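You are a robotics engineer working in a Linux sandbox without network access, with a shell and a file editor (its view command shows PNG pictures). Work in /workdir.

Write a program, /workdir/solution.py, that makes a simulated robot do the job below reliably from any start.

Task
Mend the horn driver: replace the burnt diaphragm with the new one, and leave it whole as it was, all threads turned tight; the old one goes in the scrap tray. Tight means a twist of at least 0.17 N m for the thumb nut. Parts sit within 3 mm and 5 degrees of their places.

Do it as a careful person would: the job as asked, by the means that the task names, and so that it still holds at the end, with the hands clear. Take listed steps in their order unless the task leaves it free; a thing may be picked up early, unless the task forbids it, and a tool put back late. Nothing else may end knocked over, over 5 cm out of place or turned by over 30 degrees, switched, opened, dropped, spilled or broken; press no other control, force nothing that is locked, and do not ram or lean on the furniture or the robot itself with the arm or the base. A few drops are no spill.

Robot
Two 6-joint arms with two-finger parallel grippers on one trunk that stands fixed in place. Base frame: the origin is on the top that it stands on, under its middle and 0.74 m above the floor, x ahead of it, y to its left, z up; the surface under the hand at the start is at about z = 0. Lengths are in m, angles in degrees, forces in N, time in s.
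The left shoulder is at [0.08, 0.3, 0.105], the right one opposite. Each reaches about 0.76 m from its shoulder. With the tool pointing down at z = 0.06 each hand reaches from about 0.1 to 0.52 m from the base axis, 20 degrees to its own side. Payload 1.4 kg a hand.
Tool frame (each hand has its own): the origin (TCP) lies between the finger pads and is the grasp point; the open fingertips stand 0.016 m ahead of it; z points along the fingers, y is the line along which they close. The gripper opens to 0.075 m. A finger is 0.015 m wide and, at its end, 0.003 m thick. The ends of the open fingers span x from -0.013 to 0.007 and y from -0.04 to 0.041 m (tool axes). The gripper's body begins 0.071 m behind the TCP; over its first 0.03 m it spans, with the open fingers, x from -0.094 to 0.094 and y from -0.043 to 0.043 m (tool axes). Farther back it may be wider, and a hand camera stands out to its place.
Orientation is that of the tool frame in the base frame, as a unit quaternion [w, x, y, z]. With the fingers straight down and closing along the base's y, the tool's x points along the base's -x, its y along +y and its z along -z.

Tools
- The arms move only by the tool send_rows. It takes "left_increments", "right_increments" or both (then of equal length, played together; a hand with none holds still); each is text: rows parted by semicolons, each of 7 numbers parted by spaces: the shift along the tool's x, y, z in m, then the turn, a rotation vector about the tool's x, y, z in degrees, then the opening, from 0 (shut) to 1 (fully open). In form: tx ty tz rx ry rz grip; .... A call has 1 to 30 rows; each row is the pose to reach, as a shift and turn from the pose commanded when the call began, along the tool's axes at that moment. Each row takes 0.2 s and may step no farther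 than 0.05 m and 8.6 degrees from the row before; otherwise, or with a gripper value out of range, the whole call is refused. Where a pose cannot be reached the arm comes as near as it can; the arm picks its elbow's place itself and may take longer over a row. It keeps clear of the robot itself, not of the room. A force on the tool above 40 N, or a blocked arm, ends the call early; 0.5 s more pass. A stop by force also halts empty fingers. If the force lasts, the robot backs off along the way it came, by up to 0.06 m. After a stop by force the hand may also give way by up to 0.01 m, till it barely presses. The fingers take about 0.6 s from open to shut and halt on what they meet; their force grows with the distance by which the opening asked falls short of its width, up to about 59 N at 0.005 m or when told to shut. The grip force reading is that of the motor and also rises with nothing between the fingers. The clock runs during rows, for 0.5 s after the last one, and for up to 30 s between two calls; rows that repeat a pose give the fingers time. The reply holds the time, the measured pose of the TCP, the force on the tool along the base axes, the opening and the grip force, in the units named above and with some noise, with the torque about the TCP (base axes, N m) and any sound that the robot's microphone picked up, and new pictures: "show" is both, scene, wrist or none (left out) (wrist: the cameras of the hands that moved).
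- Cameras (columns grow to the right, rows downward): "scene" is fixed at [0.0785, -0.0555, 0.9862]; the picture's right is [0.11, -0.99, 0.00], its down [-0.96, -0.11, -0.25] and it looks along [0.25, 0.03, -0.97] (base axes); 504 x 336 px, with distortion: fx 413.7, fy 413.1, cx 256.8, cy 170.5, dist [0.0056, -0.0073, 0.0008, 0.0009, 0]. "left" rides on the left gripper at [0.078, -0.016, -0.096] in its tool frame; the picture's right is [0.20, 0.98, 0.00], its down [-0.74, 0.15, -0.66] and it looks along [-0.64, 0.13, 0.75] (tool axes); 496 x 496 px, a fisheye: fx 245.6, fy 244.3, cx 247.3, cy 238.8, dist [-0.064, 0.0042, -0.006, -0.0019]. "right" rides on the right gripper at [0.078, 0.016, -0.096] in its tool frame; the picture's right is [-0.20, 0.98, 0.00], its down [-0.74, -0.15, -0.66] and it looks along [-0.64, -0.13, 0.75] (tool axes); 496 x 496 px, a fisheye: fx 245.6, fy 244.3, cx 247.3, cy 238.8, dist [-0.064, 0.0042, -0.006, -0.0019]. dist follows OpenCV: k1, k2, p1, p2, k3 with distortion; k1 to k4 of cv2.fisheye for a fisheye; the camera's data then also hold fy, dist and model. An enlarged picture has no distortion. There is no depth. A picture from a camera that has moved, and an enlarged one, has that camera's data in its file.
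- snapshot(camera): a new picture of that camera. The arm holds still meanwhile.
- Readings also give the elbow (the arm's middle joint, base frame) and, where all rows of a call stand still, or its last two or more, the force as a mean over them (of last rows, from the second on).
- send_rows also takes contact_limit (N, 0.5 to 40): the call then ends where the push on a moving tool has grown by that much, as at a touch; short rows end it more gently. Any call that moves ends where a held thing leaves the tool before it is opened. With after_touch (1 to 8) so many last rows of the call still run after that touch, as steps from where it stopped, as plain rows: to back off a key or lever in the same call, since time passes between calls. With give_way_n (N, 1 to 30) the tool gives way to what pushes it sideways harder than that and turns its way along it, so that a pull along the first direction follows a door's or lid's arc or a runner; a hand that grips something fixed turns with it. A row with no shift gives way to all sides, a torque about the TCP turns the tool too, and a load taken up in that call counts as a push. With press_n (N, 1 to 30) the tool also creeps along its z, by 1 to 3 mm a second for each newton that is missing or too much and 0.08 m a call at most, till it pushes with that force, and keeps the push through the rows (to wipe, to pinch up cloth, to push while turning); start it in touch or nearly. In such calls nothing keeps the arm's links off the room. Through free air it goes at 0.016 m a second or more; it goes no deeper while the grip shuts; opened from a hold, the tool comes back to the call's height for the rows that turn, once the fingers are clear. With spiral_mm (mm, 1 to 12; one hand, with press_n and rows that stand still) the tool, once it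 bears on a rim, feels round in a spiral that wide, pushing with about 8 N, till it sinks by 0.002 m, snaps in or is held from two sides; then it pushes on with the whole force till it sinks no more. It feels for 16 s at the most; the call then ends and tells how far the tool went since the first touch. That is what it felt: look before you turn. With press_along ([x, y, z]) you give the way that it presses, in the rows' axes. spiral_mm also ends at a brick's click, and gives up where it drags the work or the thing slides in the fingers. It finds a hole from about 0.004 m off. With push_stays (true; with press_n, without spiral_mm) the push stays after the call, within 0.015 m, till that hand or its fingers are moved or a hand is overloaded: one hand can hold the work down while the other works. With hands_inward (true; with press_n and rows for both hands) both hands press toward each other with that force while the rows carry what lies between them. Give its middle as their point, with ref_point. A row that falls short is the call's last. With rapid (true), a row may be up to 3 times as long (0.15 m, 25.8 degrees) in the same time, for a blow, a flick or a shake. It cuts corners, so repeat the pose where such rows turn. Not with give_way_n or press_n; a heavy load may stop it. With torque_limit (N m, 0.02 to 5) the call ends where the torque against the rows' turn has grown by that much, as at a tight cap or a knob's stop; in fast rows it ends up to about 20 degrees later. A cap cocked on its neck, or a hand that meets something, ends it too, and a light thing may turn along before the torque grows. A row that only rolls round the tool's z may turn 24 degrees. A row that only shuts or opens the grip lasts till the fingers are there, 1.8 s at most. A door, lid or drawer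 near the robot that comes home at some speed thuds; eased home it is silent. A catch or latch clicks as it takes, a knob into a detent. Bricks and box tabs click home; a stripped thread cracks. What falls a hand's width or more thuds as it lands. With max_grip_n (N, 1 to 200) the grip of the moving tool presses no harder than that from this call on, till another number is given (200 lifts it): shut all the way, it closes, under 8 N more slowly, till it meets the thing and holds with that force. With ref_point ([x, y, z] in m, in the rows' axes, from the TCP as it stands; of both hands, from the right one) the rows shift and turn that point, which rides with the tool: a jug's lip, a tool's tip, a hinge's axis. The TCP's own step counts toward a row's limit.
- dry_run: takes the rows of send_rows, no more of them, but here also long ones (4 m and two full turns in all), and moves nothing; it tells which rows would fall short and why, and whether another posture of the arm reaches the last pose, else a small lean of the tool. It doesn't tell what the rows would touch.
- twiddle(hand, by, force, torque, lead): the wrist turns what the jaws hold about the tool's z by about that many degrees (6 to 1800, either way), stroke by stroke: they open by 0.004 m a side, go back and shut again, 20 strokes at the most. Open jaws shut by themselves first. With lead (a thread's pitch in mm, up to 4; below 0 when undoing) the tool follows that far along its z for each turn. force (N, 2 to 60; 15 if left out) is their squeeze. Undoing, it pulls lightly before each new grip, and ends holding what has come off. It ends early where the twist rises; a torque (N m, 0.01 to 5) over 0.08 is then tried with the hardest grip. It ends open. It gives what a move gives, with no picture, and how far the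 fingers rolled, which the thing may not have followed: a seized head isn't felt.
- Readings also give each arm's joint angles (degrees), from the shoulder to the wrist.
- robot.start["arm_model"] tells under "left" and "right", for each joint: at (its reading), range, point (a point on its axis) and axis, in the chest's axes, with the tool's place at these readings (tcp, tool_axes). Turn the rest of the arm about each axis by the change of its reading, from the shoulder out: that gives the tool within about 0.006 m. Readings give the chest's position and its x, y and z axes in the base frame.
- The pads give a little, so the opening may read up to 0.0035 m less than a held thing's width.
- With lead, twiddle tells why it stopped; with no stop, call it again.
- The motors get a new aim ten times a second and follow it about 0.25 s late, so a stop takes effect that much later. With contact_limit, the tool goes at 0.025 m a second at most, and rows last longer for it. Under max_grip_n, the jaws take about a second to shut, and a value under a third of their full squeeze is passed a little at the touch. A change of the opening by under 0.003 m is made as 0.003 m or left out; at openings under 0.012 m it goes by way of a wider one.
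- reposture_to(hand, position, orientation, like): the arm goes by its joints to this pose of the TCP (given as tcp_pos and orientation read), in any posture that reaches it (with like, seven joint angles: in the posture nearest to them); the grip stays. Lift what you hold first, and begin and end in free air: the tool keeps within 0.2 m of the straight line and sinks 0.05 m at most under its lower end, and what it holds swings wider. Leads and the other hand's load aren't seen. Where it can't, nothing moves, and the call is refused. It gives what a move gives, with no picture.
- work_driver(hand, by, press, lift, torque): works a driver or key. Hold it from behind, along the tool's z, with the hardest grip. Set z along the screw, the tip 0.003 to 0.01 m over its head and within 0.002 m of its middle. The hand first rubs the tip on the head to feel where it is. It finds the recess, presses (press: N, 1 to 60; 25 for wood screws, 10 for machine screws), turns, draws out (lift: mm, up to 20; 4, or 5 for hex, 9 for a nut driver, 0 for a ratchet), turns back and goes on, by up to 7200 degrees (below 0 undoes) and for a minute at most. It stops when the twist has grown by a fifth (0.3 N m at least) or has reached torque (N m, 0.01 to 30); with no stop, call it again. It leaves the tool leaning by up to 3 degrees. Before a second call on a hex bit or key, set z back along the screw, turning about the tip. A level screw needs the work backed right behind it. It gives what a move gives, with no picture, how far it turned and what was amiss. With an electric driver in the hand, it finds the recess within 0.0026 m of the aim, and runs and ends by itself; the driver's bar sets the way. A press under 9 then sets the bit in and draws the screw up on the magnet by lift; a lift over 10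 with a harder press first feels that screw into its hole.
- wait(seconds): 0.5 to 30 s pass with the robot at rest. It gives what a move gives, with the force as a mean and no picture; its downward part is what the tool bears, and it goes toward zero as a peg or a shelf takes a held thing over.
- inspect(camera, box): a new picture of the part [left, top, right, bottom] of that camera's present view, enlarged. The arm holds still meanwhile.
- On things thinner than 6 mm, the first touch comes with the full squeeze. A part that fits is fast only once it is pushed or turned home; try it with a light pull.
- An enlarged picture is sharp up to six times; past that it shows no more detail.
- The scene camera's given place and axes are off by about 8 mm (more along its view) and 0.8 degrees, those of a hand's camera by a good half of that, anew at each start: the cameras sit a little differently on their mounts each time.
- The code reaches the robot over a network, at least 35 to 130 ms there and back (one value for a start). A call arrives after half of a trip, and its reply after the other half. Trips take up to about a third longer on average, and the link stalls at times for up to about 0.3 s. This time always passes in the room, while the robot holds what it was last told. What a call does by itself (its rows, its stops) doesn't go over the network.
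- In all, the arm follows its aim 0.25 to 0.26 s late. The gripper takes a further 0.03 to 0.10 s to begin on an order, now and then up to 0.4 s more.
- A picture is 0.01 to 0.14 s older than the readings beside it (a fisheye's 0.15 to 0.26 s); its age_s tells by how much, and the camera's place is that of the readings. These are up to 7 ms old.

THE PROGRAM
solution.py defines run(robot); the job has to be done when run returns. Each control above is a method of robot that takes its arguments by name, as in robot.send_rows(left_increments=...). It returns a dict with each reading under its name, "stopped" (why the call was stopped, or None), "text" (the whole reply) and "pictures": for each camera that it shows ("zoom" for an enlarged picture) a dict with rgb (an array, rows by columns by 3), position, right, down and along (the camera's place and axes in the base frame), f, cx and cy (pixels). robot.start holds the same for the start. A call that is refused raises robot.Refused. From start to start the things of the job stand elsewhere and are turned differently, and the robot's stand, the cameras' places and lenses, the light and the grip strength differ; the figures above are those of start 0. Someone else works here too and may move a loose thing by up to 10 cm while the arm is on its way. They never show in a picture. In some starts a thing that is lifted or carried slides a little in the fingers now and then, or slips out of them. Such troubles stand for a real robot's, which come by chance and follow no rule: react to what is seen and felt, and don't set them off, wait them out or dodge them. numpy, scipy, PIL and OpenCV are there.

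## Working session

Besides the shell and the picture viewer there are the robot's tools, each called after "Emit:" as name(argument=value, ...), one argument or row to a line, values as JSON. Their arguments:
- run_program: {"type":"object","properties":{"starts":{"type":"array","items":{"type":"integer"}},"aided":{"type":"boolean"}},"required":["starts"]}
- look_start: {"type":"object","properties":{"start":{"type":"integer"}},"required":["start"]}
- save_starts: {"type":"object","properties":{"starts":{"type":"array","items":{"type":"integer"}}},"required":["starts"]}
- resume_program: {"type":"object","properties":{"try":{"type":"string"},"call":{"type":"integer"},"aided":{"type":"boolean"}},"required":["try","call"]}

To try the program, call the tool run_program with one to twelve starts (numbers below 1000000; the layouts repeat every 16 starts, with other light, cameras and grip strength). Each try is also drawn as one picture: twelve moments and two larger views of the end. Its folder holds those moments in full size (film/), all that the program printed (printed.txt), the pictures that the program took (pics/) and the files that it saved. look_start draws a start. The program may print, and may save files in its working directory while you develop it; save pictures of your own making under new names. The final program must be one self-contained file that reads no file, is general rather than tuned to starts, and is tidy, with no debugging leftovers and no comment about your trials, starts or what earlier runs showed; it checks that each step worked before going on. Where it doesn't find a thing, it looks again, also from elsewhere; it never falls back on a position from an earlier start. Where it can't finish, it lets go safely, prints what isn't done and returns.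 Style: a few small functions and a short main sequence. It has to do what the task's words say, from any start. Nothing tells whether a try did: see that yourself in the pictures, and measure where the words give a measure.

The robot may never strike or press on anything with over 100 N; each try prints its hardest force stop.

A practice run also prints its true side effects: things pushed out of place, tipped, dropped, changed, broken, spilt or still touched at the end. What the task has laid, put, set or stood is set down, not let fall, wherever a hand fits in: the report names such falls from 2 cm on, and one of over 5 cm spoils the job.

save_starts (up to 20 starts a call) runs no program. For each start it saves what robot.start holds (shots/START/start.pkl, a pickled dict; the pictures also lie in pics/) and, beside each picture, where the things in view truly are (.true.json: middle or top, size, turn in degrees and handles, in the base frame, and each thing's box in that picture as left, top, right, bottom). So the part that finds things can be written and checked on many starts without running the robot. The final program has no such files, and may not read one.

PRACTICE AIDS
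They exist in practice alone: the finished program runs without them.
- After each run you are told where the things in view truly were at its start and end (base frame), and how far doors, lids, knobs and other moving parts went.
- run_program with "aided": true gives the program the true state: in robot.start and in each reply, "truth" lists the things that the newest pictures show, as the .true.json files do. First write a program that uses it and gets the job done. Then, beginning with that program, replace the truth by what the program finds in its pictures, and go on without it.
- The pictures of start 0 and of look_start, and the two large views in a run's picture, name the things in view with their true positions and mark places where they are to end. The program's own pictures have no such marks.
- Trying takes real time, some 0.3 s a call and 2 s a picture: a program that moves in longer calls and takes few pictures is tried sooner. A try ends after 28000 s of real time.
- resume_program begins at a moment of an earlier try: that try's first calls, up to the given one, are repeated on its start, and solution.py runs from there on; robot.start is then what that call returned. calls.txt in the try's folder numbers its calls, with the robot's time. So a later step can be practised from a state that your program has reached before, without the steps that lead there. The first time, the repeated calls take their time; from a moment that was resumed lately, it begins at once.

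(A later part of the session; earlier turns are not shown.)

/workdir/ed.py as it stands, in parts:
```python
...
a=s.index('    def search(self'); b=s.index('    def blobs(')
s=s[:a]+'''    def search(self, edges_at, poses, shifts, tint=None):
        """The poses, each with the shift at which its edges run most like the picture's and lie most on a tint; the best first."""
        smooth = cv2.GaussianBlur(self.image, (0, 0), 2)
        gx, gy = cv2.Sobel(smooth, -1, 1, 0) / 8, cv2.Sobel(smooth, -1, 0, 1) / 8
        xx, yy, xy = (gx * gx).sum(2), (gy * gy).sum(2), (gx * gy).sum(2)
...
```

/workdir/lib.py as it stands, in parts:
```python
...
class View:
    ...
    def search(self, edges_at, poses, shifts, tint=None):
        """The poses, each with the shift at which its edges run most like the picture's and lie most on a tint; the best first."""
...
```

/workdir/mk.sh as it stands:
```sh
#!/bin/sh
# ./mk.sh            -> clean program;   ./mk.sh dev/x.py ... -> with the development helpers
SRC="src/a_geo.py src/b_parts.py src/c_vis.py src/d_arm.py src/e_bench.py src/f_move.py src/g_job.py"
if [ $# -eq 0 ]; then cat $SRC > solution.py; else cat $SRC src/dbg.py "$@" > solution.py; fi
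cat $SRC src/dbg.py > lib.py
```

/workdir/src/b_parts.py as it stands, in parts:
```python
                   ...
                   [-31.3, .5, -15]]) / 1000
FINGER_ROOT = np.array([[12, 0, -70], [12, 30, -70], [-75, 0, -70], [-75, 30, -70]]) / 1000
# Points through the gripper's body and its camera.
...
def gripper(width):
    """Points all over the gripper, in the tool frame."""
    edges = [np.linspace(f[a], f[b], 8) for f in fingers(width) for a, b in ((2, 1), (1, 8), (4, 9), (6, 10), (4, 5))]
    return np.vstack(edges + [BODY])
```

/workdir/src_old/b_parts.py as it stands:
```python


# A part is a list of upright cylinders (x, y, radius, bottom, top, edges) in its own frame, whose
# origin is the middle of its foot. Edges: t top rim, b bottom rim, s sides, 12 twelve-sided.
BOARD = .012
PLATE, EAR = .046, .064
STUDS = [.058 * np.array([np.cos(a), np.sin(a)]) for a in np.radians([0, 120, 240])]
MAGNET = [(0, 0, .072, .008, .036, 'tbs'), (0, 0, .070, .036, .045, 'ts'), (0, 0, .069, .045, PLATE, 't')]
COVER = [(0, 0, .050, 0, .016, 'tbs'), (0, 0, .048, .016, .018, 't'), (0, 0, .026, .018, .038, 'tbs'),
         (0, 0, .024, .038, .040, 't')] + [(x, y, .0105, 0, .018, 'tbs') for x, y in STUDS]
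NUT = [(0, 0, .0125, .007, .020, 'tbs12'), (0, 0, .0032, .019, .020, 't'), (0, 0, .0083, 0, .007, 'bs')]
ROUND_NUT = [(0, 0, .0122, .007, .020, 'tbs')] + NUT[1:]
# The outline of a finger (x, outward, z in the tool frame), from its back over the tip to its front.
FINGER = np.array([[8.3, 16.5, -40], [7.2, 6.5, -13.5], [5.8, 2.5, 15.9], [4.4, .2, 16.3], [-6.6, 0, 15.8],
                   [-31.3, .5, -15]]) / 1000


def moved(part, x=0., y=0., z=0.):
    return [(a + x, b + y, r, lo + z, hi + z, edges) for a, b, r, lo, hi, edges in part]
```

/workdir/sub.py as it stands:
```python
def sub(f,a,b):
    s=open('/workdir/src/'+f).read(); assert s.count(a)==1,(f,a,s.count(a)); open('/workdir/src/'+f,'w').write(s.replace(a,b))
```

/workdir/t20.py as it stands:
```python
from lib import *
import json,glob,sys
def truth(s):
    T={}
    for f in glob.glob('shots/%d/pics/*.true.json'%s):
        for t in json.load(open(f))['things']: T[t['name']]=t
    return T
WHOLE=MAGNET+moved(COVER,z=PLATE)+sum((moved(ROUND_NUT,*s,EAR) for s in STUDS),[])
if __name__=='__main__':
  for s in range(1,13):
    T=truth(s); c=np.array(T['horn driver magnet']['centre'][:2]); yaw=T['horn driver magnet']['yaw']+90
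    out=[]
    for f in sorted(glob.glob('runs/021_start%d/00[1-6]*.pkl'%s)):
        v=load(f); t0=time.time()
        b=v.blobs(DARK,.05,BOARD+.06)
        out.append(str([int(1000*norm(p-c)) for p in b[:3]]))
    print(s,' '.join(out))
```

View /workdir/v/a.png

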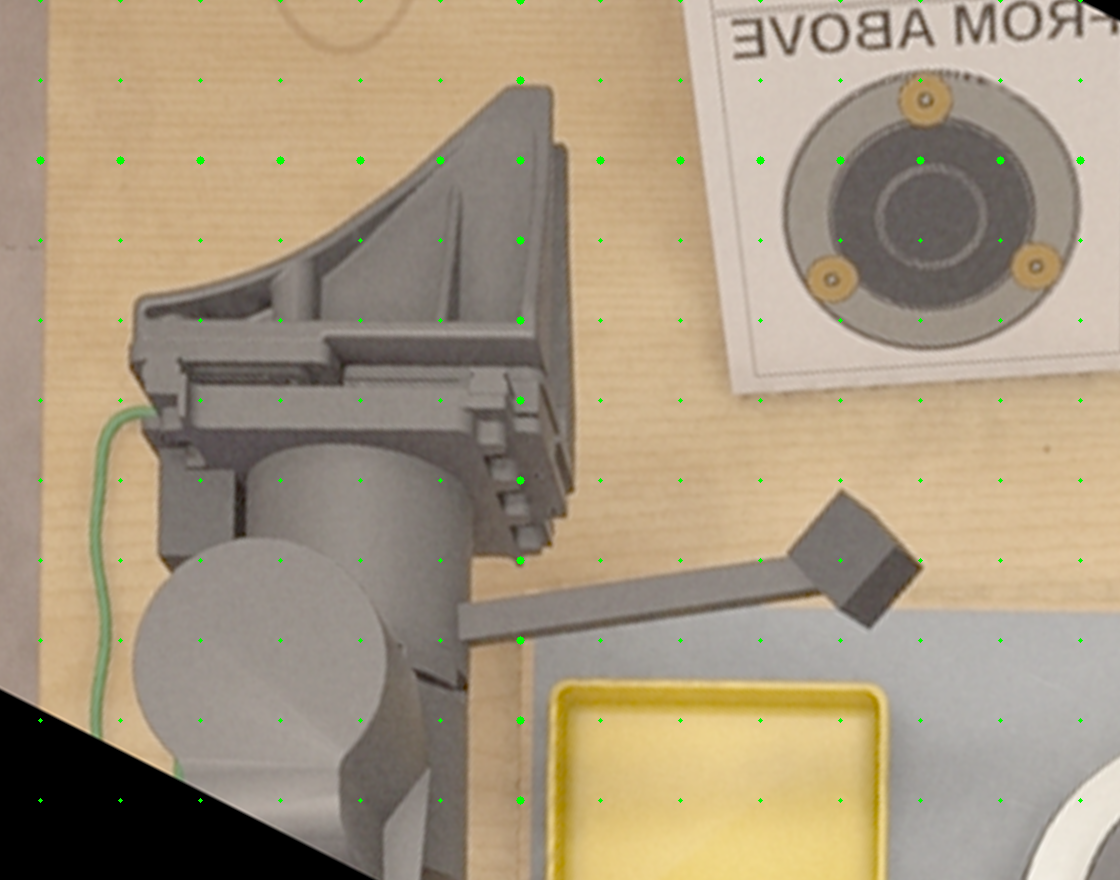

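```bash
cd /workdir && ls -d runs/029*; cat runs/029_start*/trace.txt | cut -c1-140 | head -70; cat t31.py; cat dev/x_lay.py
```

```text
runs/029_start0
 583  818 == STEP 10 screw_on thumb nut 2
 586  828   grip 42 l [214.4 109.2 127.4] F[-0.1 -0.5  1.2] Tz0.03 w42.4 
 589  831   fit thumb nut 2 on the bench f1 0.65 d[3.0 -0.3 1.4] [221.5 103.7 14.1] t0.5 y51.3
 589  831   note thumb nut 2 on the bench [221.5 103.7 14.1] t0.0 y51.3
 592  834   grip 18 l [217.9 107.9 32.7] F[ 0.3 -0.5  2.2] Tz-0.01 w23.1 
 596  838   fit thumb nut 2 in the hand f2 0.82 d[-1.0 0.5 0.4] [218.0 105.7 30.9] t0.2 y52.9
 596  838   held [6.5 -0.1 17.8] [-31.19   0.29] l [215.4 109.0 49.4] F[ 0.8 -0.5 -1.2] Tz0.01 w23.1 
 599  846  set_down [233.1 143.0 21.1] t69.0 y140.8
 602  848   fit thumb nut 2 in the hand f3 0.91 d[-0.1 0.3 -0.1] [231.8 142.7 50.8] t68.8 y140.7
 602  848   held [6.5 -0.0 17.8] [-31.19   0.22] l [242.8 153.8 61.5] F[0.4 0.4 0.4] Tz-0.04 w23.1 
 609  855   lower -2.6 from [-0.5 0.2 8.8] to [0.3 -1.0 -2.6] l [244.5 153.2 29.1] F[1.  1.2 5.2] Tz-0.02 w22.5 
 611  857   grip 36 l [245.0 153.1 30.3] F[ 0.5 -0.2  0.3] Tz-0.05 w36.5 
 611  857   note thumb nut 2 on the bench [233.5 141.8 18.7] t69.4 y141.3
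 614  859   fit thumb nut 2 on the bench f4 0.34 None
 615  859   fit thumb nut 2 on the bench f7 0.80 d[3.3 2.4 5.3] [236.8 144.2 23.9] t90.4 y136.2
 615  859   note thumb nut 2 on the bench [236.8 144.2 23.9] t90.4 y136.2
 615  859 LAID
 615  859  plan thumb nut 2 l turn 86 lean 54 [236.8 144.2 23.9] t90.4 y136.2
 618  866   grip 42 l [250.7 156.5 128.6] F[-0.3 -0.6  0.1] Tz0.03 w42.4 
 621  869   fit thumb nut 2 on the bench f9 0.75 d[-0.4 -0.4 -0.4] [236.4 143.8 23.5] t90.5 y-94.7
 621  869   note thumb nut 2 on the bench [236.4 143.8 23.5] t90.5 y-94.7
 627  875   grip 18 l [249.9 156.6 32.4] F[ 0.1  0.4 -0.7] Tz0.02 w22.3 
 631  878   fit thumb nut 2 in the hand f10 0.83 d[0.6 -0.2 0.4] [238.9 143.6 41.9] t89.8 y134.4
 631  878   held [10.1 -0.0 17.8] [-46.21   0.01] l [251.9 156.8 50.3] F[ 1.  -0.4 -0.9] Tz0.02 w22.3 
 635  887  set_down [166.0 40.0 14.4] t17.8 y-49.4
 638  890   fit thumb nut 2 in the hand f11 0.86 d[0.2 0.1 -0.1] [166.1 39.0 44.7] t18.1 y-41.4
 638  890   held [10.0 0.1 17.8] [-46.23  -0.  ] l [165.1 41.0 65.0] F[-0.1  0.1  0.2] Tz0.03 w22.3 
 642  894   lower 2.3 from [-0.1 0.5 5.8] to [-0.4 0.4 2.3] l [165.7 42.9 37.0] F[-2.4  4.7 12.5] Tz0.01 w22.3 
 644  896   grip 36 l [165.6 42.5 37.8] F[ 0.2 -0.6 -0.4] Tz0.00 w36.3 
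 644  896   note thumb nut 2 on the bench [165.6 40.5 16.7] t18.0 y-49.3
 647  898   fit thumb nut 2 on the bench f12 0.14 None
 648  898   fit thumb nut 2 on the bench f13 0.79 d[1.7 -0.5 -2.0] [167.3 40.0 14.7] t0.6 y-51.6
 648  898   note thumb nut 2 on the bench [167.3 40.0 14.7] t0.0 y-51.6
 648  898  plan thumb nut 2 l turn -25 lean 0 [167.3 40.0 14.7] t0.0 y-51.6
 651  906   grip 42 l [165.8 39.7 126.3] F[ 0.1  0.7 -0.6] Tz0.02 w42.2 
 654  909   fit thumb nut 2 on the bench f17 0.83 d[-1.8 0.3 -1.4] [165.4 40.2 13.3] t0.2 y-51.2
 654  909   note thumb nut 2 on the bench [165.4 40.2 13.3] t0.0 y-51.2
 660  915   grip 18 l [166.5 39.8 35.3] F[ 0.7 -1.   0.1] Tz0.01 w23.7 
 664  918   fit thumb nut 2 in the hand f18 0.90 d[1.1 -0.0 0.9] [166.5 40.7 32.1] t0.1 y-52.3
 664  918   held [0.5 -0.0 21.2] [0.2  0.28] l [166.4 40.1 53.2] F[ 0.1  0.3 -1.8] Tz-0.01 w23.7 
 668  923   sight l f19 0.59 [3.5 0.3 -0.0] [ 0.76 -0.32  0.3 ]
 669  923   fit thumb nut 2 in the hand f20 0.80 d[-0.1 0.1 0.2] [259.3 38.8 113.2] t0.8 y-13.0
 669  923   held [0.6 -0.0 21.0] [0.16 0.27] l [259.7 38.5 134.2] F[-0.5  1.9 -1.5] Tz0.01 w23.7 
 673  927   sight l f21 0.63 [-0.3 -0.1 -0.1] [0.04 0.28 0.16]
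 674  927   fit thumb nut 2 in the hand f22 0.74 d[-0.1 0.0 0.1] [255.4 39.4 91.6] t0.4 y-12.8
 674  927   held [0.7 -0.1 20.9] [0.15 0.26] l [256.0 38.7 112.5] F[ 0.6 -0.4 -0.8] Tz-0.04 w23.7 
 678  932   lower 6.7 from [-0.2 -0.1 15.6] to [0.9 0.9 6.7] l [257.1 39.6 103.6] F[ 3.2 -0.6  5.6] Tz-0.06 w23.7 
 680  943   stroke -90 3.7 [1.7 0.3 7.2] l [256.7 39.4 104.1] F[ 0.4 -0.6  0.1] Tz0.07 w23.7 
 682  955   stroke -90 3.2 [1.2 -0.1 7.2] l [256.1 39.0 104.1] F[ 0.8 -0.4  0.3] Tz0.05 w23.5 
 684  969   stroke -90 2.7 [1.3 -0.1 3.7] l [256.2 39.0 100.6] F[ 1.4 -0.8  1.2] Tz0.03 w23.5 
 686  981   stroke -90 2.2 [1.3 -0.3 4.9] l [256.3 38.8 101.7] F[1.9 0.1 0.2] Tz0.05 w23.1 
 688  993   stroke -90 1.7 [0.6 -0.7 4.3] l [255.6 38.5 101.2] F[ 1.9 -2.3  4.5] Tz0.04 w22.5 
 690 1007   stroke -90 1.2 [1.1 -0.2 4.0] l [256.1 39.0 100.9] F[ 1.5 -0.5  0.8] Tz0.04 w22.3 
 692 1021   stroke -90 0.7 [1.0 -0.5 2.3] l [255.9 38.7 99.2] F[ 1.2 -1.7 -0.1] Tz0.04 w22.5 
 694 1035   stroke -90 0.2 [0.8 -0.7 2.4] l [255.7 38.6 99.3] F[ 2.  -0.6  1.8] Tz0.03 w22.5 
 696 1048   stroke -90 -0.3 [0.4 -0.6 2.3] l [255.5 38.6 99.2] F[ 1.4 -1.3  3.2] Tz0.03 w22.3 
 698 1062   stroke -90 -0.8 [0.9 -0.4 1.6] l [255.8 38.8 98.5] F[ 2.5 -3.1  3.2] Tz0.01 w22.5 
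 700 1076   stroke -90 -1.3 [1.2 -0.3 0.7] l [256.2 38.9 97.6] F[ 1.3 -0.7  1. ] Tz0.02 w22.5 
 702 1089   STOP l [256.5 39.5 97.0] F[ 1.1 -0.5 -0.5] Tz-0.12 w22.5 stopped in row 28 (left hand): the torque grew by the amount asked; the
 702 1089   stroke -90 -1.8 [1.4 0.3 0.1] l [256.5 39.5 97.0] F[ 1.1 -0.5 -0.5] Tz-0.12 w22.5 stopped in row 28 (left hand): the torque grew
 706 1092   drag 0.04   wind True -80 -> -92 l [256.2 38.9 97.5] F[-0.3  1.   0.4] Tz0.43 w22.5 
 707 1093   grip 36 l [256.0 38.0 96.8] F[ 1.6 -1.5  0.6] Tz0.02 w36.3 
 711 1097   sight l f23 0.59 [-0.5 -1.1 -0.2] [-0.03 -0.07 -1.48]
 712 1097   fit thumb nut 2 on the driver f24 0.91 d[-0.4 -0.1 0.2] [255.4 39.3 76.2] t1.0 y3.7
 712 1097   note thumb nut 2 on the driver [255.8 39.4 76.2] t0.0 y3.7
 712 1097 == CP 10 call 712
 712 1097 == STEP 11 screw_on thumb nut 3
 716 1106   grip 42 r [239.7 -151.8 127.3] F[0.8 0.7 0.1] Tz0.00 w42.2 
 719 1109   fit thumb nut 3 on the bench f25 0.04 None
 720 1109   fit thumb nut 3 on the bench f27 0.12 None
from t21 import *
rng=np.random.default_rng(1)
res=[]
for k in range(40):
    b=world(k%16); n=b.nuts[0]
    for t in (b.new,): t.where=LOST
    while True:
        xy=rng.uniform([.13,-.2],[.40,.25])
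        if norm(xy-b.driver[:2,3])>.10 and norm(xy-b.tray.pose[:2,3])>.095: break
    lean=90 if k%5 else 180
    n.where=ON_BENCH; n.pose=shift(*xy,BOARD+(.0121 if lean==90 else .008))@spin(rng.uniform(0,360))@tip(lean)@spin(15)@shift(z=-.012)
    t0=time.time()
    try:
        h,g,P=grip_to_park(b,n)
        print(k,lean,xy,'d%.2f'%norm(xy-b.driver[:2,3]),'|',desc(h,n.pose@g),'e%.2f'%ease(b,h,n,n.pose,g),'->',desc(h,P@g),'left %.0f'%tilt(P),'%.1fs'%(time.time()-t0))
    except Mishap as m: print(k,lean,xy,m)

_screw, _choose, _laid = screw_on, choose_grip, set()
def screw_on(bench, nut):
    global choose_grip
    if nut.name not in _laid:
        hand = bench.hands[nut is bench.nuts[2]]
        choose_grip = lambda b, t, g: (hand, inv(t.pose) @ grasp(apply(t.pose, [0, 0, .012]), hand.arm.bearing(t.pose), 34))
        take(bench, nut)
        choose_grip = _choose
        _laid.add(nut.name)
        xy = (.24, .15) if nut is bench.nuts[1] else (.20, -.14)
        tool = grasp([*xy, .03], hand.arm.bearing(shift(*xy)) + (85 if nut is bench.nuts[1] else -85), -36)
        place = tool @ hand.held
        place = raised(place, BOARD - hull(nut.part, place)[:, 2].min())
        go(bench, hand, place @ inv(hand.held))
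        set_down(bench, hand, place)
        tr('LAID')
    _screw(bench, nut)
```

```bash
cd /workdir && cat > ed1.py <<'EOF'
from sub import sub
sub('b_parts.py','[-75, 0, -70], [-75, 30, -70]]','[-94, 0, -46], [-94, 25, -46]]')
sub('b_parts.py','((2, 1), (1, 8), (4, 9), (6, 10), (4, 5))','((2, 1), (1, 8), (4, 5), (6, 5), (5, 9), (5, 10))')
EOF
python3 ed1.py; ./mk.sh; cat t21.py; python3 t31.py 2>&1 | tail -42 | cut -c1-150
```

```text
from t20 import *
def world(s):
    class R: start=pickle.load(open('shots/%d/start.pkl'%s,'rb'))
    b=Bench(R); T=truth(s); m=T['horn driver magnet']
    b.put_driver(shift(*m['centre'][:2],BOARD)@spin(m['yaw']+90))
    n=T['new diaphragm']; tl=n['tilt']
    b.new.where=ON_BENCH; b.new.pose=shift(*n['centre'])@tip(tl,180)@shift(z=-.0105)
    t=T['scrap tray']; b.tray.where=ON_BENCH; b.tray.pose=shift(*t['centre'][:2],BOARD)@spin(t['yaw'])
    mid=np.array([.32 if t['centre'][0]>.36 else .27,-.02])
    b.bare=(np.abs(PLAN-mid)<[.144,.30]).all(2)&~(np.abs(PLAN-t['centre'][:2])<[.055,.065]).all(2)
    return b
def desc(h,T):
    return '%s r%.2f turn%+4.0f lean%3.0f m%2.0f'%(h.side[0],apart(T,h.arm.foot),wrap(heading(-T[:3,0])-h.arm.bearing(T)),180-tilt(T),h.margin(T))
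def dip(b,h,t,g,A,B):
    h.load,h.held,h.opening=t,inv(g),t.width; w=t.where; t.where=IN_HAND
    P,Q=aloft(b,h,A@g),aloft(b,h,B@g); q0,q1=h.joints_for(P),h.joints_for(Q)
    bulk=np.vstack([gripper(t.width),hull(t.part,inv(g))])
    d=min(min(distance(apply(h.pose_at(q),bulk),*s) for s in b.solids()) for q in np.linspace(q0,q1,15))
    h.load=None;t.where=w
    return 'aloft m%.0f/%.0f gap%.0f'%(h.margin(P),h.margin(Q),d*1000)
if __name__=='__main__':
  for s in map(int,sys.argv[1:]):
    b=world(s); t0=time.time()
    b.reserved=[(grip_to_park(b,b.cover)[2],b.cover.radius)]
    print('start',s,b.driver[:2,3])
    for t in (*b.nuts,b.cover):
        h,g,P=grip_to_park(b,t); ex=''
        if t in b.nuts: w=Wrench(b,h,t,g); ex='%d..%d'%(w.low,w.high)
        print('  ',t.name[-5:],desc(h,t.pose@g),ex,'->',P[:2,3],desc(h,P@g),dip(b,h,t,g,t.pose,P))
        t.where,t.pose=ON_BENCH,P
    for t,goal in ((b.old,raised(b.tray.pose,TRAY_FLOOR)),(b.new,b.driver@b.new.seat),(b.cover,b.driver@b.cover.seat))+tuple((n,b.driver@n.seat) for n in b.nuts):
        G=grips(b,t,goal)
        if not G: print('  ',t.name,'NO DIRECT GRIP'); h,g,P=grip_to_park(b,t); print('     via',desc(h,t.pose@g),P[:2,3]); t.pose=P; G=grips(b,t,goal)
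        h,g=best(G)[1:]; m,P=best_way(b,h,t,goal,g) if t is not b.cover else (ease(b,h,t,goal,g),goal)
        if t in (b.old,b.new,b.cover) or m<.9: print('  ',t.name[:5],desc(h,t.pose@g),'e%.2f'%ease(b,h,t,t.pose,g),'->',desc(h,P@g),'e%.2f'%m,dip(b,h,t,g,t.pose,P))
        t.where,t.pose=(ON_BENCH if t is b.old else ON_DRIVER),goal
    print('   %.1fs'%(time.time()-t0))
0 180 [0.27 0.23] d0.23 | l r0.22 turn -80 lean 36 m20 e0.95 -> l r0.26 turn +76 lean 36 m20 left 108 1.3s
1 90 [ 0.39 -0.06] d0.10 | r r0.40 turn -64 lean  0 m21 e0.54 -> r r0.23 turn+101 lean 36 m34 left 54 0.2s
2 90 [ 0.35 -0.02] d0.11 | l r0.43 turn +65 lean  0 m17 e0.54 -> l r0.26 turn +76 lean 36 m19 left 54 0.2s
3 90 [0.14 0.14] d0.27 | l r0.18 turn +80 lean 36 m15 e1.00 -> l r0.26 turn +74 lean 36 m18 left 18 0.3s
4 90 [0.22 0.15] d0.21 | l r0.21 turn -29 lean 36 m23 e1.00 -> l r0.26 turn +74 lean 36 m18 left 18 0.2s
5 180 [0.2  0.14] d0.19 | l r0.21 turn -92 lean 36 m 7 e0.95 -> l r0.27 turn +76 lean 36 m19 left 108 1.2s
6 90 [0.26 0.24] d0.28 | l r0.22 turn  +2 lean 30 m 9 e1.00 -> l r0.26 turn  +0 lean 36 m27 left 24 0.2s
7 90 [ 0.2  -0.13] d0.17 | r r0.23 turn+120 lean  6 m 4 e1.00 -> r r0.24 turn+101 lean 36 m33 left 48 0.3s
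8 90 [ 0.27 -0.15] d0.12 | r r0.25 turn  +9 lean 36 m26 e1.00 -> r r0.24 turn +49 lean 36 m10 left 18 0.3s
9 90 [0.15 0.09] d0.19 | r r0.39 turn +50 lean 36 m55 e0.33 -> r r0.25 turn +99 lean 36 m33 left 18 0.2s
10 180 [0.27 0.14] d0.14 | l r0.26 turn -90 lean 36 m11 e0.95 -> l r0.25 turn +51 lean 36 m 9 left 108 1.2s
11 90 [0.35 0.11] d0.17 | l r0.35 turn -43 lean  0 m27 e0.67 -> l r0.28 turn  +0 lean 36 m30 left 54 0.2s
12 90 [0.18 0.16] d0.26 | l r0.18 turn+116 lean 36 m27 e1.00 -> l r0.25 turn  +0 lean 36 m26 left 18 0.2s
13 90 [0.15 0.18] d0.29 | l r0.15 turn  +1 lean 36 m11 e1.00 -> l r0.25 turn  +0 lean 36 m26 left 18 0.3s
14 90 [ 0.2 -0.2] d0.19 | r r0.17 turn +17 lean 36 m17 e1.00 -> r r0.24 turn +49 lean 36 m 9 left 18 0.3s
15 180 [0.32 0.18] d0.17 | l r0.29 turn -85 lean 36 m20 e0.95 -> l r0.26 turn +76 lean 36 m20 left 108 1.2s
16 90 [0.19 0.09] d0.14 | r r0.41 turn +38 lean 12 m33 e0.50 -> r r0.23 turn+101 lean 36 m33 left 42 0.2s
17 90 [ 0.39 -0.13] d0.15 | r r0.37 turn -34 lean 18 m45 e0.88 -> r r0.23 turn+100 lean 36 m33 left 36 0.2s
18 90 [ 0.37 -0.01] d0.13 | l r0.44 turn-103 lean  0 m20 e0.54 -> l r0.26 turn  +0 lean 36 m28 left 54 0.2s
19 90 [0.14 0.1 ] d0.25 | l r0.22 turn +38 lean 36 m 9 e0.99 -> l r0.26 turn  +0 lean 36 m27 left 18 0.2s
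20 180 [0.35 0.2 ] d0.29 | l r0.31 turn +48 lean 36 m44 e0.95 -> l r0.25 turn +51 lean 36 m 8 left 108 1.3s
21 90 [0.2  0.15] d0.20 | l r0.20 turn+123 lean 36 m25 e1.00 -> l r0.27 turn  +0 lean 36 m28 left 18 0.2s
22 90 [ 0.35 -0.13] d0.11 | r r0.34 turn -76 lean  0 m29 e0.54 -> r r0.22 turn-101 lean 36 m33 left 54 0.4s
23 90 [0.22 0.11] d0.19 | l r0.24 turn -67 lean 36 m39 e1.00 -> l r0.26 turn +74 lean 36 m18 left 18 0.2s
24 90 [ 0.24 -0.2 ] d0.18 | r r0.21 turn +64 lean 12 m29 e0.21 -> r r0.25 turn  +0 lean 36 m26 left 42 0.2s
25 180 [ 0.24 -0.15] d0.21 | r r0.23 turn -21 lean 36 m23 e0.95 -> r r0.26 turn+101 lean 36 m35 left 108 1.1s
26 90 [0.23 0.13] d0.13 | l r0.25 turn+101 lean 12 m19 e0.16 -> l r0.25 turn +75 lean 36 m19 left 42 0.3s
27 90 [0.25 0.19] d0.27 | l r0.21 turn-100 lean 36 m33 e1.00 -> l r0.27 turn  +0 lean 36 m29 left 18 0.3s
28 90 [ 0.28 -0.11] d0.11 | l r0.47 turn-119 lean  6 m 1 e0.34 -> l r0.26 turn +76 lean 36 m19 left 48 0.2s
29 90 [ 0.2  -0.08] d0.14 | l r0.41 turn -83 lean  0 m23 e0.67 -> l r0.26 turn +76 lean 36 m19 left 54 0.2s
30 180 [0.2  0.14] d0.22 | l r0.20 turn -31 lean 36 m22 e0.95 -> l r0.26 turn +76 lean 36 m20 left 108 1.2s
31 90 [ 0.16 -0.03] d0.17 | r r0.29 turn -98 lean 18 m18 e0.80 -> r r0.24 turn +50 lean 36 m 9 left 36 0.2s
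32 90 [0.29 0.18] d0.17 | l r0.26 turn -70 lean  0 m33 e0.98 -> l r0.26 turn  +0 lean 36 m27 left 54 0.2s
33 90 [ 0.23 -0.15] d0.16 | r r0.23 turn +32 lean  0 m34 e0.67 -> r r0.23 turn  +0 lean 36 m23 left 54 0.2s
34 90 [0.21 0.06] d0.13 | l r0.29 turn +47 lean 12 m22 e0.28 -> l r0.26 turn  +0 lean 36 m27 left 42 0.2s
35 180 [0.34 0.16] d0.21 | l r0.31 turn -30 lean 36 m39 e0.95 -> l r0.26 turn +76 lean 36 m19 left 108 1.2s
36 90 [0.29 0.21] d0.28 | l r0.25 turn +91 lean 36 m10 e1.00 -> l r0.26 turn +74 lean 36 m18 left 18 0.3s
37 90 [ 0.27 -0.17] d0.12 | r r0.24 turn -38 lean  6 m38 e0.23 -> r r0.18 turn-101 lean 36 m30 left 48 0.3s
38 90 [ 0.19 -0.14] d0.14 | r r0.20 turn+129 lean 36 m21 e1.00 -> r r0.22 turn  +0 lean 36 m22 left 18 0.2s
39 90 [0.17 0.23] d0.32 | l r0.12 turn  -5 lean 36 m15 e1.00 -> l r0.26 turn +74 lean 36 m18 left 18 0.3s
```

```bash
cd /workdir && python3 t21.py $(seq 0 15) > o1.txt 2>&1; grep -c . o1.txt; grep -n "NO DIRECT\|Error\|e0\.[0-6]\|gap-\|gap[0-4]$" o1.txt | cut -c1-170; grep "nut [123] " o1.txt | awk '{print $3,$4,$(NF-12),$(NF-11)}' | sort -k2 | tail -8; ./mk.sh dev/trace.py
```

```text
144
r r0.40 [ 0.22
r r0.40 [ 0.24
l r0.41 -> [0.27
r r0.41 [ 0.23
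l r0.43 -> [0.18
l r0.43 -> [0.34
r r0.43 [ 0.22
r r0.43 [ 0.23
```

```bash
cd /workdir && cat > t60.py <<'EOF'
import glob,re,numpy as np
rows=[]
for d in sorted(glob.glob('runs/03[014]_*')):
    seen={'l':0,'r':0}
    for l in open(d+'/trace.txt'):
        m=re.search(r'sight (\w) f\d+ (\S+) \[(.*?)\] \[(.*?)\]',l)
        if m:
            seen[m[1]]+=1
            v=np.array(m[3].split(),float); a=np.array(m[4].split(),float)
            if seen[m[1]]>1: rows.append((np.hypot(*v[:2]),abs(a[2]),np.hypot(*a[:2]),abs(v[2]),d[5:],l.split()[0],seen[m[1]]))
A=np.array([r[:4] for r in rows]); print(len(A)); print(np.percentile(A,[50,90,97,99,100],axis=0).round(1))
for k in (0,1):
    for r in sorted(rows,key=lambda r:-r[k])[:8]: print(k,np.round(r[:4],1),r[4:])
EOF
python3 t60.py; grep -h "wind" runs/03[01]_*/trace.txt | sed 's/.*drag \([0-9.-]*\).*wind \(\w*\) \([0-9-]*\) -> \([0-9-]*\).*Tz\([0-9.-]*\) w\(.*\)/\1 \2 \3 \4 \5 \6/' | awk '{print $1,$2,$3-$4,$5,$6}' | sort -k4 | tr '\n' ';'
```

```text
402
[[ 0.8  0.1  0.2  0.4]
 [ 2.1  0.4  0.6  1.3]
 [ 4.2  0.7  1.   2.2]
 [ 6.5  1.5  1.6  4.1]
 [11.6  9.1  3.1  7.5]]
0 [11.6  9.1  3.1  0.4] ('031_start11', '111', 3)
0 [10.9  0.6  1.8  0.6] ('031_start11', '176', 6)
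0 [7.7 0.  0.4 0.9] ('031_start14', '49', 2)
0 [7.4 0.2 0.6 2.7] ('031_start5', '243', 2)
0 [6.5 0.4 0.7 4.8] ('030_start5', '244', 2)
0 [6.4 0.  0.5 2.8] ('031_start12', '113', 2)
0 [6.3 0.  0.7 0.1] ('031_start7', '39', 2)
0 [5.8 0.1 0.6 3.2] ('030_start4', '240', 2)
1 [11.6  9.1  3.1  0.4] ('031_start11', '111', 3)
1 [3.3 1.9 2.2 4.6] ('031_start7', '364', 9)
1 [0.3 1.6 0.2 0.7] ('030_start0', '535', 19)
1 [2.8 1.5 1.6 4.9] ('031_start7', '387', 11)
1 [2.9 1.5 1.6 1.7] ('030_start0', '445', 11)
1 [1.1 1.3 0.6 1.2] ('031_start15', '413', 12)
1 [0.7 1.2 1.  0.4] ('031_start10', '372', 10)
1 [2.9 1.1 0.3 2.1] ('031_start10', '353', 8)
0.04 False 48 0.07 22.3;0.06 False 12 0.30 22.6;0.04 True 18 0.41 22.2;0.04 True 15 0.41 22.4;0.03 True 18 0.41 22.7;0.03 True 18 0.42 22.5;0.05 True 21 0.42 22.6;0.05 True 18 0.42 22.7;0.05 True 15 0.43 22.3;0.05 True 21 0.43 22.3;0.06 True 18 0.43 22.3;0.05 True 18 0.43 22.5;0.06 True 18 0.43 22.5;0.04 True 18 0.43 22.7;0.04 True 18 0.44 22.4;0.06 True 18 0.44 22.4;0.06 True 18 0.44 22.4;0.05 True 15 0.44 22.6;0.06 True 18 0.44 22.6;0.05 True 21 0.44 22.7;0.06 True 21 0.44 22.7;0.04 True 18 0.45 22.3;0.04 True 18 0.45 22.4;0.03 True 18 0.45 22.6;0.05 True 18 0.45 22.6;0.05 True 21 0.45 22.6;0.05 True 18 0.46 22.3;0.06 True 18 0.46 22.3;0.06 True 15 0.46 22.7;0.04 True 45 0.47 22.5;0.06 True 12 0.47 22.5;0.06 True 12 0.47 22.6;0.06 True 24 0.47 22.6;0.06 True 21 0.48 22.6;0.06 True 18 0.48 22.7;0.07 True 24 0.48 22.7;0.05 True 24 0.49 22.3;0.05 True 21 0.49 22.6;0.05 True 21 0.49 22.7;0.05 True 21 0.51 22.6;0.05 True 21 0.51 22.6;0.03 True 18 0.52 22.6;0.03 True 18 0.53 22.7;0.05 True 21 0.54 22.6;
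```

```bash
cd /workdir && cat summ.py; for d in runs/030* runs/031*; do echo "$(basename $d): $(grep -v 'mended\|Not done' $d/printed.txt | sed 's/; trying again//; s/; the commanded.*//' | head -4 | tr '\n' '|' | cut -c1-260)"; done
```

```text
import sys,re,glob,os
for d in sorted(sum([glob.glob('runs/%s*'%a) for a in sys.argv[1:]],[])):
    if not os.path.exists(d+'/trace.txt'): print(d,'no trace'); continue
    L=open(d+'/trace.txt').read().split('\n'); out=[]; step=''; n=dict()
    def flush():
        if step: out.append(step+''.join(' %s%s'%(k,v) for k,v in n.items() if v not in (0,'')))
    for l in L:
        w=l.split()
        if '== STEP' in l: flush(); step='|'+w[4]; n=dict(h='',p=0,L=0,W=0,S=0,T='',M='')
        elif ' plan ' in l: n['p']+=1; n['h']+=re.search(r' ([lr]) turn',l).group(1)
        elif ' lower ' in l: n['L']+=1
        elif ' wiggle ' in l: n['W']+=1
        elif ' stroke ' in l: n['S']+=1
        elif ' wind ' in l: n['T']+=('+' if 'True' in l else '-')+re.search(r'Tz(\S+)',l).group(1)
        elif 'MISHAP' in l: n['M']+='[%s:%s]'%(w[0],' '.join(w[3:])[:60])
    flush(); print(d[5:],L[-2].split()[:2],' '.join(out).replace(' p1',''))
030_start0: the new diaphragm is not where it was|the left hand does not get where it should|
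030_start1: 
030_start2: 
030_start3: 
030_start4: 
030_start5: the thumb nut 1 is not where it was|the thumb nut 1 is not where it was|the thumb nut 1 is not where it was|the thumb nut 1 is not where it was|
031_start10: 
031_start11: the left hand was stopped: stopped in row 7 (left hand): the held thing left the tool|the left hand was stopped: stopped in row 5 (left hand): the held thing left the tool|the left hand was stopped: stopped in row 11 (left hand): the held thing left the tool|t
031_start12: 
031_start13: the left hand was stopped: stopped in row 5 (left hand): the held thing left the tool|
031_start14: 
031_start15: the thumb nut 1 does not come loose|the left hand was stopped: stopped in row 11 (left hand): the held thing left the tool|the thumb nut 1 is not where it was|
031_start5: 
031_start6: the new diaphragm has slipped out of the fingers|the back cover is not where it was|
031_start7: 
031_start8: 
031_start9: the thumb nut 1 does not come loose|the left hand was stopped: stopped in row 7 (left hand): the held thing left the tool|the thumb nut 1 does not come loose|the left hand was stopped: stopped in row 8 (left hand): the held thing left the tool|
```

```bash
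cd /workdir && grep -B12 -A45 "MISHAP the left" runs/031_start13/trace.txt | cut -c1-140; grep -B8 -A22 "does not get where" runs/030_start0/trace.txt | cut -c1-140
```

```text
 349  550   note new diaphragm on the driver [330.4 -39.9 58.1] t0.0 y-28.2
 352  553   sight l f48 0.78 [-0.3 0.0 0.4] [0.39 0.05 0.31]
 353  553   fit new diaphragm on the driver f49 0.98 d[-0.3 -0.0 0.1] [330.1 -39.9 58.1] t0.4 y-28.2
 353  553   note new diaphragm on the driver [330.4 -39.9 58.1] t0.0 y-28.2
 353  553 == CP 7 call 353
 353  553 == STEP 8 put_on back cover
 353  553  plan back cover l turn 0 lean 16 [322.5 157.3 12.0] t0.0 y-5.6
 356  559   grip 70 l [319.0 156.1 117.1] F[ 1.4 -0.7  1.1] Tz-0.04 w70.3 
 359  562   fit back cover on the bench f50 0.76 d[0.7 -0.1 -0.7] [323.2 157.2 11.3] t0.5 y-5.9
 359  562   note back cover on the bench [323.2 157.2 11.3] t0.0 y-5.9
 364  567   grip 46 l [320.3 158.5 46.8] F[ 0.3 -0.6 -0.3] Tz-0.05 w51.2 
 367  570   STOP l [320.3 158.1 75.9] F[ 0.1  1.8 -1.3] Tz-0.01 w45.9 stopped in row 5 (left hand): the held thing left the tool; the comman
 367  570  MISHAP the left hand was stopped: stopped in row 5 (left hand): the held thing left the tool; the commanded pose is now the measu
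 372  576  RECOVERED l [320.7 159.0 75.6] F[ 0.8 -0.1  0.5] Tz-0.01 w45.9  r [274.0 -299.4 159.2] F[ 0.9 -0.6  0.8] Tz-0.03 w75.0 
 375  580   grip 75 l [308.4 210.0 160.6] F[-1.1  0.7 -1.3] Tz0.00 w74.8 
 377  581   cal l 0.73 [0.0 0.0 0.0]
 379  581   fit back cover lost f51 0.81 d[-0.3 -23.3 -1.1] [317.7 160.7 10.9] t0.6 y-7.4
 379  581   note back cover on the bench [317.7 160.7 10.9] t0.0 y-7.4
 379  581  plan back cover l turn 0 lean 16 [317.7 160.7 10.9] t0.0 y-7.4
 381  586   grip 70 l [315.1 163.6 119.3] F[-0.2 -0.5  1.1] Tz-0.02 w69.7 
 384  589   fit back cover on the bench f52 0.73 d[1.3 -1.2 0.5] [318.9 159.5 11.4] t0.6 y-7.3
 384  589   note back cover on the bench [318.9 159.5 11.4] t0.0 y-7.3
 387  593   grip 46 l [316.2 160.5 46.7] F[1.5 0.5 3.8] Tz-0.03 w51.0 
 392  597   fit back cover in the hand f53 0.75 d[-0.1 -0.1 0.2] [315.0 161.0 41.9] t1.7 y-7.6
 392  597   held [7.1 0.3 34.6] [-16.01  -0.11] l [313.2 161.5 77.1] F[ 1.4  0.2 -3.7] Tz0.00 w51.0 
 396  604   sight l f54 0.73 [-0.4 -0.7 -0.9] [ 0.12  0.44 -0.01]
 397  604   fit back cover in the hand f55 0.74 d[-0.0 -0.0 -0.0] [332.2 -40.6 104.3] t0.8 y-28.0
 397  604   held [7.1 0.3 34.6] [-16.04  -0.09] l [329.9 -39.0 139.5] F[-1.8  1.5 -4.4] Tz0.01 w51.0 
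 401  608   sight l f56 0.75 [0.6 0.3 -1.2] [-0.    0.36 -0.35]
 402  608   fit back cover in the hand f57 0.73 d[0.1 -0.2 0.0] [330.9 -39.3 90.5] t0.1 y-28.4
 402  608   held [6.9 0.3 34.7] [-15.62  -0.05] l [328.8 -37.3 125.8] F[ 1.6 -1.  -2.1] Tz0.00 w51.0 
 405  611   lower 29.0 from [0.5 0.7 32.5] to [0.3 1.6 29.0] l [328.6 -36.3 122.2] F[ 1.9 -1.1  1.2] Tz0.00 w51.0 
 406  615   wiggle 2.0 [2.9 2.0 3.1]
 407  618   wiggle 3.0 [2.0 3.3 3.1]
 408  621   wiggle 4.0 [1.9 3.2 2.8]
 409  624   wiggle 5.0 [2.8 4.0 2.3]
 410  627   wiggle 6.0 [2.1 5.8 2.1]
 411  631   wiggle 7.0 [2.2 7.7 2.3]
 414  633   sight l f58 0.76 [-0.1 -0.2 0.8] [-0.15 -0.25  0.27]
 415  633   fit back cover in the hand f59 0.73 d[-0.4 0.4 -0.1] [330.4 -38.3 98.6] t0.3 y-28.6
 415  633   held [7.4 0.2 34.6] [-16.66   0.02] l [328.4 -36.3 133.9] F[-0.5  0.2 -3.2] Tz0.02 w51.0 
 418  636   sight l f60 0.76 [0.1 0.0 -0.9] [-0.08  0.27 -0.04]
 419  636   fit back cover in the hand f61 0.72 d[-0.0 0.0 0.0] [330.3 -38.9 90.4] t0.5 y-28.0
 419  636   held [7.4 0.2 34.6] [-16.68   0.01] l [328.3 -37.2 125.6] F[ 1.1 -1.1 -2.4] Tz-0.02 w51.0 
 442  656   lower -1.4 from [1.5 1.4 35.9] to [0.3 -1.1 -1.4] l [328.6 -38.9 91.8] F[ 1.5 -0.4  1.7] Tz-0.03 w51.0 
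 444  658   grip 64 l [330.8 -42.8 97.5] F[ 1.1 -0.4 -0.8] Tz0.02 w63.8 
 444  658   note back cover on the driver [330.4 -39.9 58.0] t0.0 y-28.2
 447  661   sight l f62 0.67 [-0.7 1.2 2.2] [ 0.41 -0.83 -0.01]
 448  661   fit back cover on the driver f63 0.74 d[-0.3 -0.1 -0.0] [330.2 -40.0 58.0] t0.6 y-28.4
 448  661   note back cover on the driver [330.4 -39.9 58.0] t0.0 y-28.2
 448  661 == CP 8 call 448
 448  661 == STEP 9 screw_on thumb nut 1
 448  661  plan thumb nut 1 r turn 0 lean 8 [280.1 -224.3 10.9] t0.0 y-49.1
 451  671   grip 42 r [277.5 -225.4 126.5] F[ 2.4 -0.6 -0.1] Tz0.00 w42.0 
 454  674   fit thumb nut 1 on the bench f64 0.75 d[0.8 -0.0 0.5] [280.9 -224.3 11.4] t0.6 y-49.1
 454  674   note thumb nut 1 on the bench [280.9 -224.3 11.4] t0.0 y-49.1
 459  679   grip 18 r [280.1 -225.0 34.2] F[1.5 0.7 0.1] Tz0.02 w22.7 
 463  682   fit thumb nut 1 in the hand f65 0.74 d[1.0 0.4 0.8] [281.1 -223.6 30.5] t0.4 y-48.5
 383  608   fit back cover in the hand f58 0.88 d[-0.0 -0.0 -0.0] [285.1 -12.3 101.4] t2.8 y3.9
 383  608   held [-0.2 0.3 34.8] [ 0.41 -0.6 ] l [284.4 -10.7 136.2] F[-0.4  1.4 -3.2] Tz0.02 w51.4 
 391  615   sight l f59 0.55 [2.6 -1.8 0.4] [ 0.1   1.39 -0.01]
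 392  615   fit back cover in the hand f60 0.86 d[0.1 -0.2 -0.0] [292.4 -9.9 89.4] t0.3 y3.9
 392  615   held [-0.4 0.3 34.9] [ 0.78 -0.57] l [292.5 -10.1 124.2] F[ 0.8 -0.9 -2.6] Tz-0.01 w51.4 
 399  621   sight l f61 0.53 [-1.3 2.5 -0.9] [-0.02 -1.65  0.01]
 400  621   fit back cover in the hand f62 0.87 d[0.0 -0.0 0.0] [287.1 -6.9 90.3] t1.2 y3.7
 400  621   held [-0.4 0.3 34.8] [ 0.78 -0.57] l [286.7 -6.3 125.1] F[ 0.4 -0.5 -2.8] Tz0.01 w51.4 
 405  626  MISHAP the left hand does not get where it should
 410  632  RECOVERED l [290.2 -13.2 123.4] F[ 0.9 -1.5 -2.4] Tz-0.03 w51.4  r [272.8 -301.2 162.9] F[0.7 1.3 0.6] Tz0.03 w74.8 
 414  637  set_down [306.0 188.0 12.0] t0.0 y32.2
 417  640   fit back cover in the hand f63 0.90 d[-0.3 0.1 0.1] [306.1 193.4 45.0] t0.6 y32.0
 417  640   held [-0.4 0.3 34.8] [ 0.76 -0.59] l [306.1 193.1 79.9] F[ 0.1  1.2 -1.7] Tz-0.01 w51.4 
 423  647   lower -5.6 from [-0.9 0.5 8.8] to [-1.1 -0.3 -5.6] l [305.0 187.7 41.2] F[ 1.2 -2.4  7.2] Tz-0.06 w51.4 
 425  649   grip 64 l [304.6 187.6 43.9] F[ 1.8 -0.5  0.1] Tz-0.01 w64.5 
 425  649   note back cover on the bench [304.8 187.7 6.4] t0.0 y32.4
 428  651   fit back cover on the bench f64 0.83 d[1.0 0.5 1.6] [305.8 188.2 8.0] t1.4 y32.7
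 428  651   note back cover on the bench [305.8 188.2 8.0] t0.0 y32.7
 428  651  plan back cover l turn 0 lean 4 [305.8 188.2 8.0] t0.0 y32.7
 431  656   grip 70 l [304.6 187.2 119.4] F[ 1.3 -0.2  0.7] Tz0.01 w70.3 
 434  658   fit back cover on the bench f65 0.84 d[0.9 -0.4 -0.7] [306.7 187.8 7.3] t1.5 y32.7
 434  658   note back cover on the bench [306.7 187.8 7.3] t0.0 y32.7
 437  663   grip 46 l [306.0 187.9 42.7] F[0.5 0.5 3.4] Tz0.01 w51.4 
 441  666   fit back cover in the hand f66 0.90 d[-0.5 -0.1 -0.0] [305.3 188.7 37.4] t1.0 y32.4
 441  666   held [2.2 0.0 35.3] [-2.05 -0.16] l [305.6 188.6 72.8] F[ 0.2  0.  -3.3] Tz0.01 w51.4 
 445  673   sight l f67 0.56 [1.2 -2.6 1.7] [ 0.25  1.58 -1.48]
 446  673   fit back cover in the hand f68 0.86 d[0.0 0.0 -0.0] [291.4 -15.2 100.7] t0.8 y5.2
 446  673   held [2.2 0.1 35.3] [-2.04 -0.15] l [292.4 -16.2 136.0] F[-1.4  2.2 -4.3] Tz-0.01 w51.4 
 451  677   sight l f69 0.69 [0.9 0.3 -1.6] [ 0.36  0.74 -0.02]
 452  677   fit back cover in the hand f70 0.86 d[0.0 0.0 0.0] [289.0 -8.9 90.4] t0.6 y3.8
 452  677   held [2.2 0.1 35.3] [-2.04 -0.15] l [289.9 -9.9 125.8] F[ 1.3 -2.4 -2.1] Tz0.02 w51.4 
```

```bash
cd /workdir && grep -B7 -A8 "has slipped" runs/031_start6/trace.txt | cut -c1-140; grep -l "slipped\|left the tool" runs/*/printed.txt; grep -h -A3 "grip .* w[0-9.]* $" runs/03[01]_*/trace.txt | grep "in the hand" | awk '{print}' | sed 's/.*fit \(.*\) in the hand.* d\[\(.*\)\] \[.* t\([0-9.]*\) .*/\1 \2 \3/' | awk '{n=NF; if ($(n-1)<-2.5||$(n-1)>2.5||$n>4) print}'
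```

```text
 313  519   fit new diaphragm on the bench f43 0.93 d[3.3 1.3 -6.4] [138.5 136.0 7.7] t13.0 y-40.8
 313  519   note new diaphragm on the bench [138.5 136.0 7.7] t13.0 y-40.8
 313  519  plan new diaphragm l turn 0 lean 0 [138.5 136.0 7.7] t13.0 y-40.8
 316  524   grip 75 l [133.4 135.2 125.4] F[ 0.5 -0.4  0.8] Tz-0.03 w75.1 
 319  527   fit new diaphragm on the bench f45 0.81 d[2.1 -2.9 0.7] [140.5 133.1 8.4] t12.8 y-40.9
 319  527   note new diaphragm on the bench [140.5 133.1 8.4] t12.8 y-40.9
 322  532   grip 52 l [135.6 132.9 25.2] F[-0.3 -1.2  2.6] Tz-0.01 w55.9 
 324  533  MISHAP the new diaphragm has slipped out of the fingers
 326  535   STOP l [136.2 132.3 39.0] F[ 0.7 -0.4 -0.5] Tz0.03 w52.9 stopped in row 1 (left hand): the held thing left the tool; the command
 329  539  RECOVERED l [136.2 132.3 39.0] F[ 0.7 -0.4 -0.5] Tz0.03 w52.9 stopped in row 1 (left hand): the held thing left the tool; the com
 332  543   grip 75 l [158.8 131.0 162.0] F[-1.2 -0.5  0.1] Tz0.05 w74.7 
 335  544   fit new diaphragm lost f46 0.94 d[9.5 -5.7 -4.6] [143.5 134.3 7.4] t12.1 y-0.1
 335  544   note new diaphragm on the bench [143.5 134.3 7.4] t12.1 y-0.1
 335  544  plan new diaphragm l turn -0 lean 0 [143.5 134.3 7.4] t12.1 y-0.1
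 337  547   grip 75 l [139.3 134.6 123.7] F[0.4 0.2 0.2] Tz-0.04 w74.7 
 340  550   fit new diaphragm on the bench f48 0.84 d[-0.7 -0.9 1.0] [142.8 133.4 8.4] t13.5 y-0.1
runs/017_start0/printed.txt
runs/031_start11/printed.txt
runs/031_start13/printed.txt
runs/031_start15/printed.txt
runs/031_start6/printed.txt
runs/031_start9/printed.txt
new diaphragm -0.1 0.8 0.3 19.0
new diaphragm -0.3 0.3 0.5 17.2
new diaphragm -0.3 1.1 0.1 23.3
new diaphragm -1.3 0.2 0.9 21.9
thumb nut 1 1.1 -0.4 3.4 2.9
new diaphragm -1.3 -0.0 0.5 19.2
thumb nut 1 -0.0 0.2 0.1 19.3
new diaphragm -1.2 -0.5 -0.2 21.5
new diaphragm -0.2 -0.5 0.9 14.5
thumb nut 1 0.3 0.5 3.7 0.6
new diaphragm -0.2 -0.5 0.0 22.9
```

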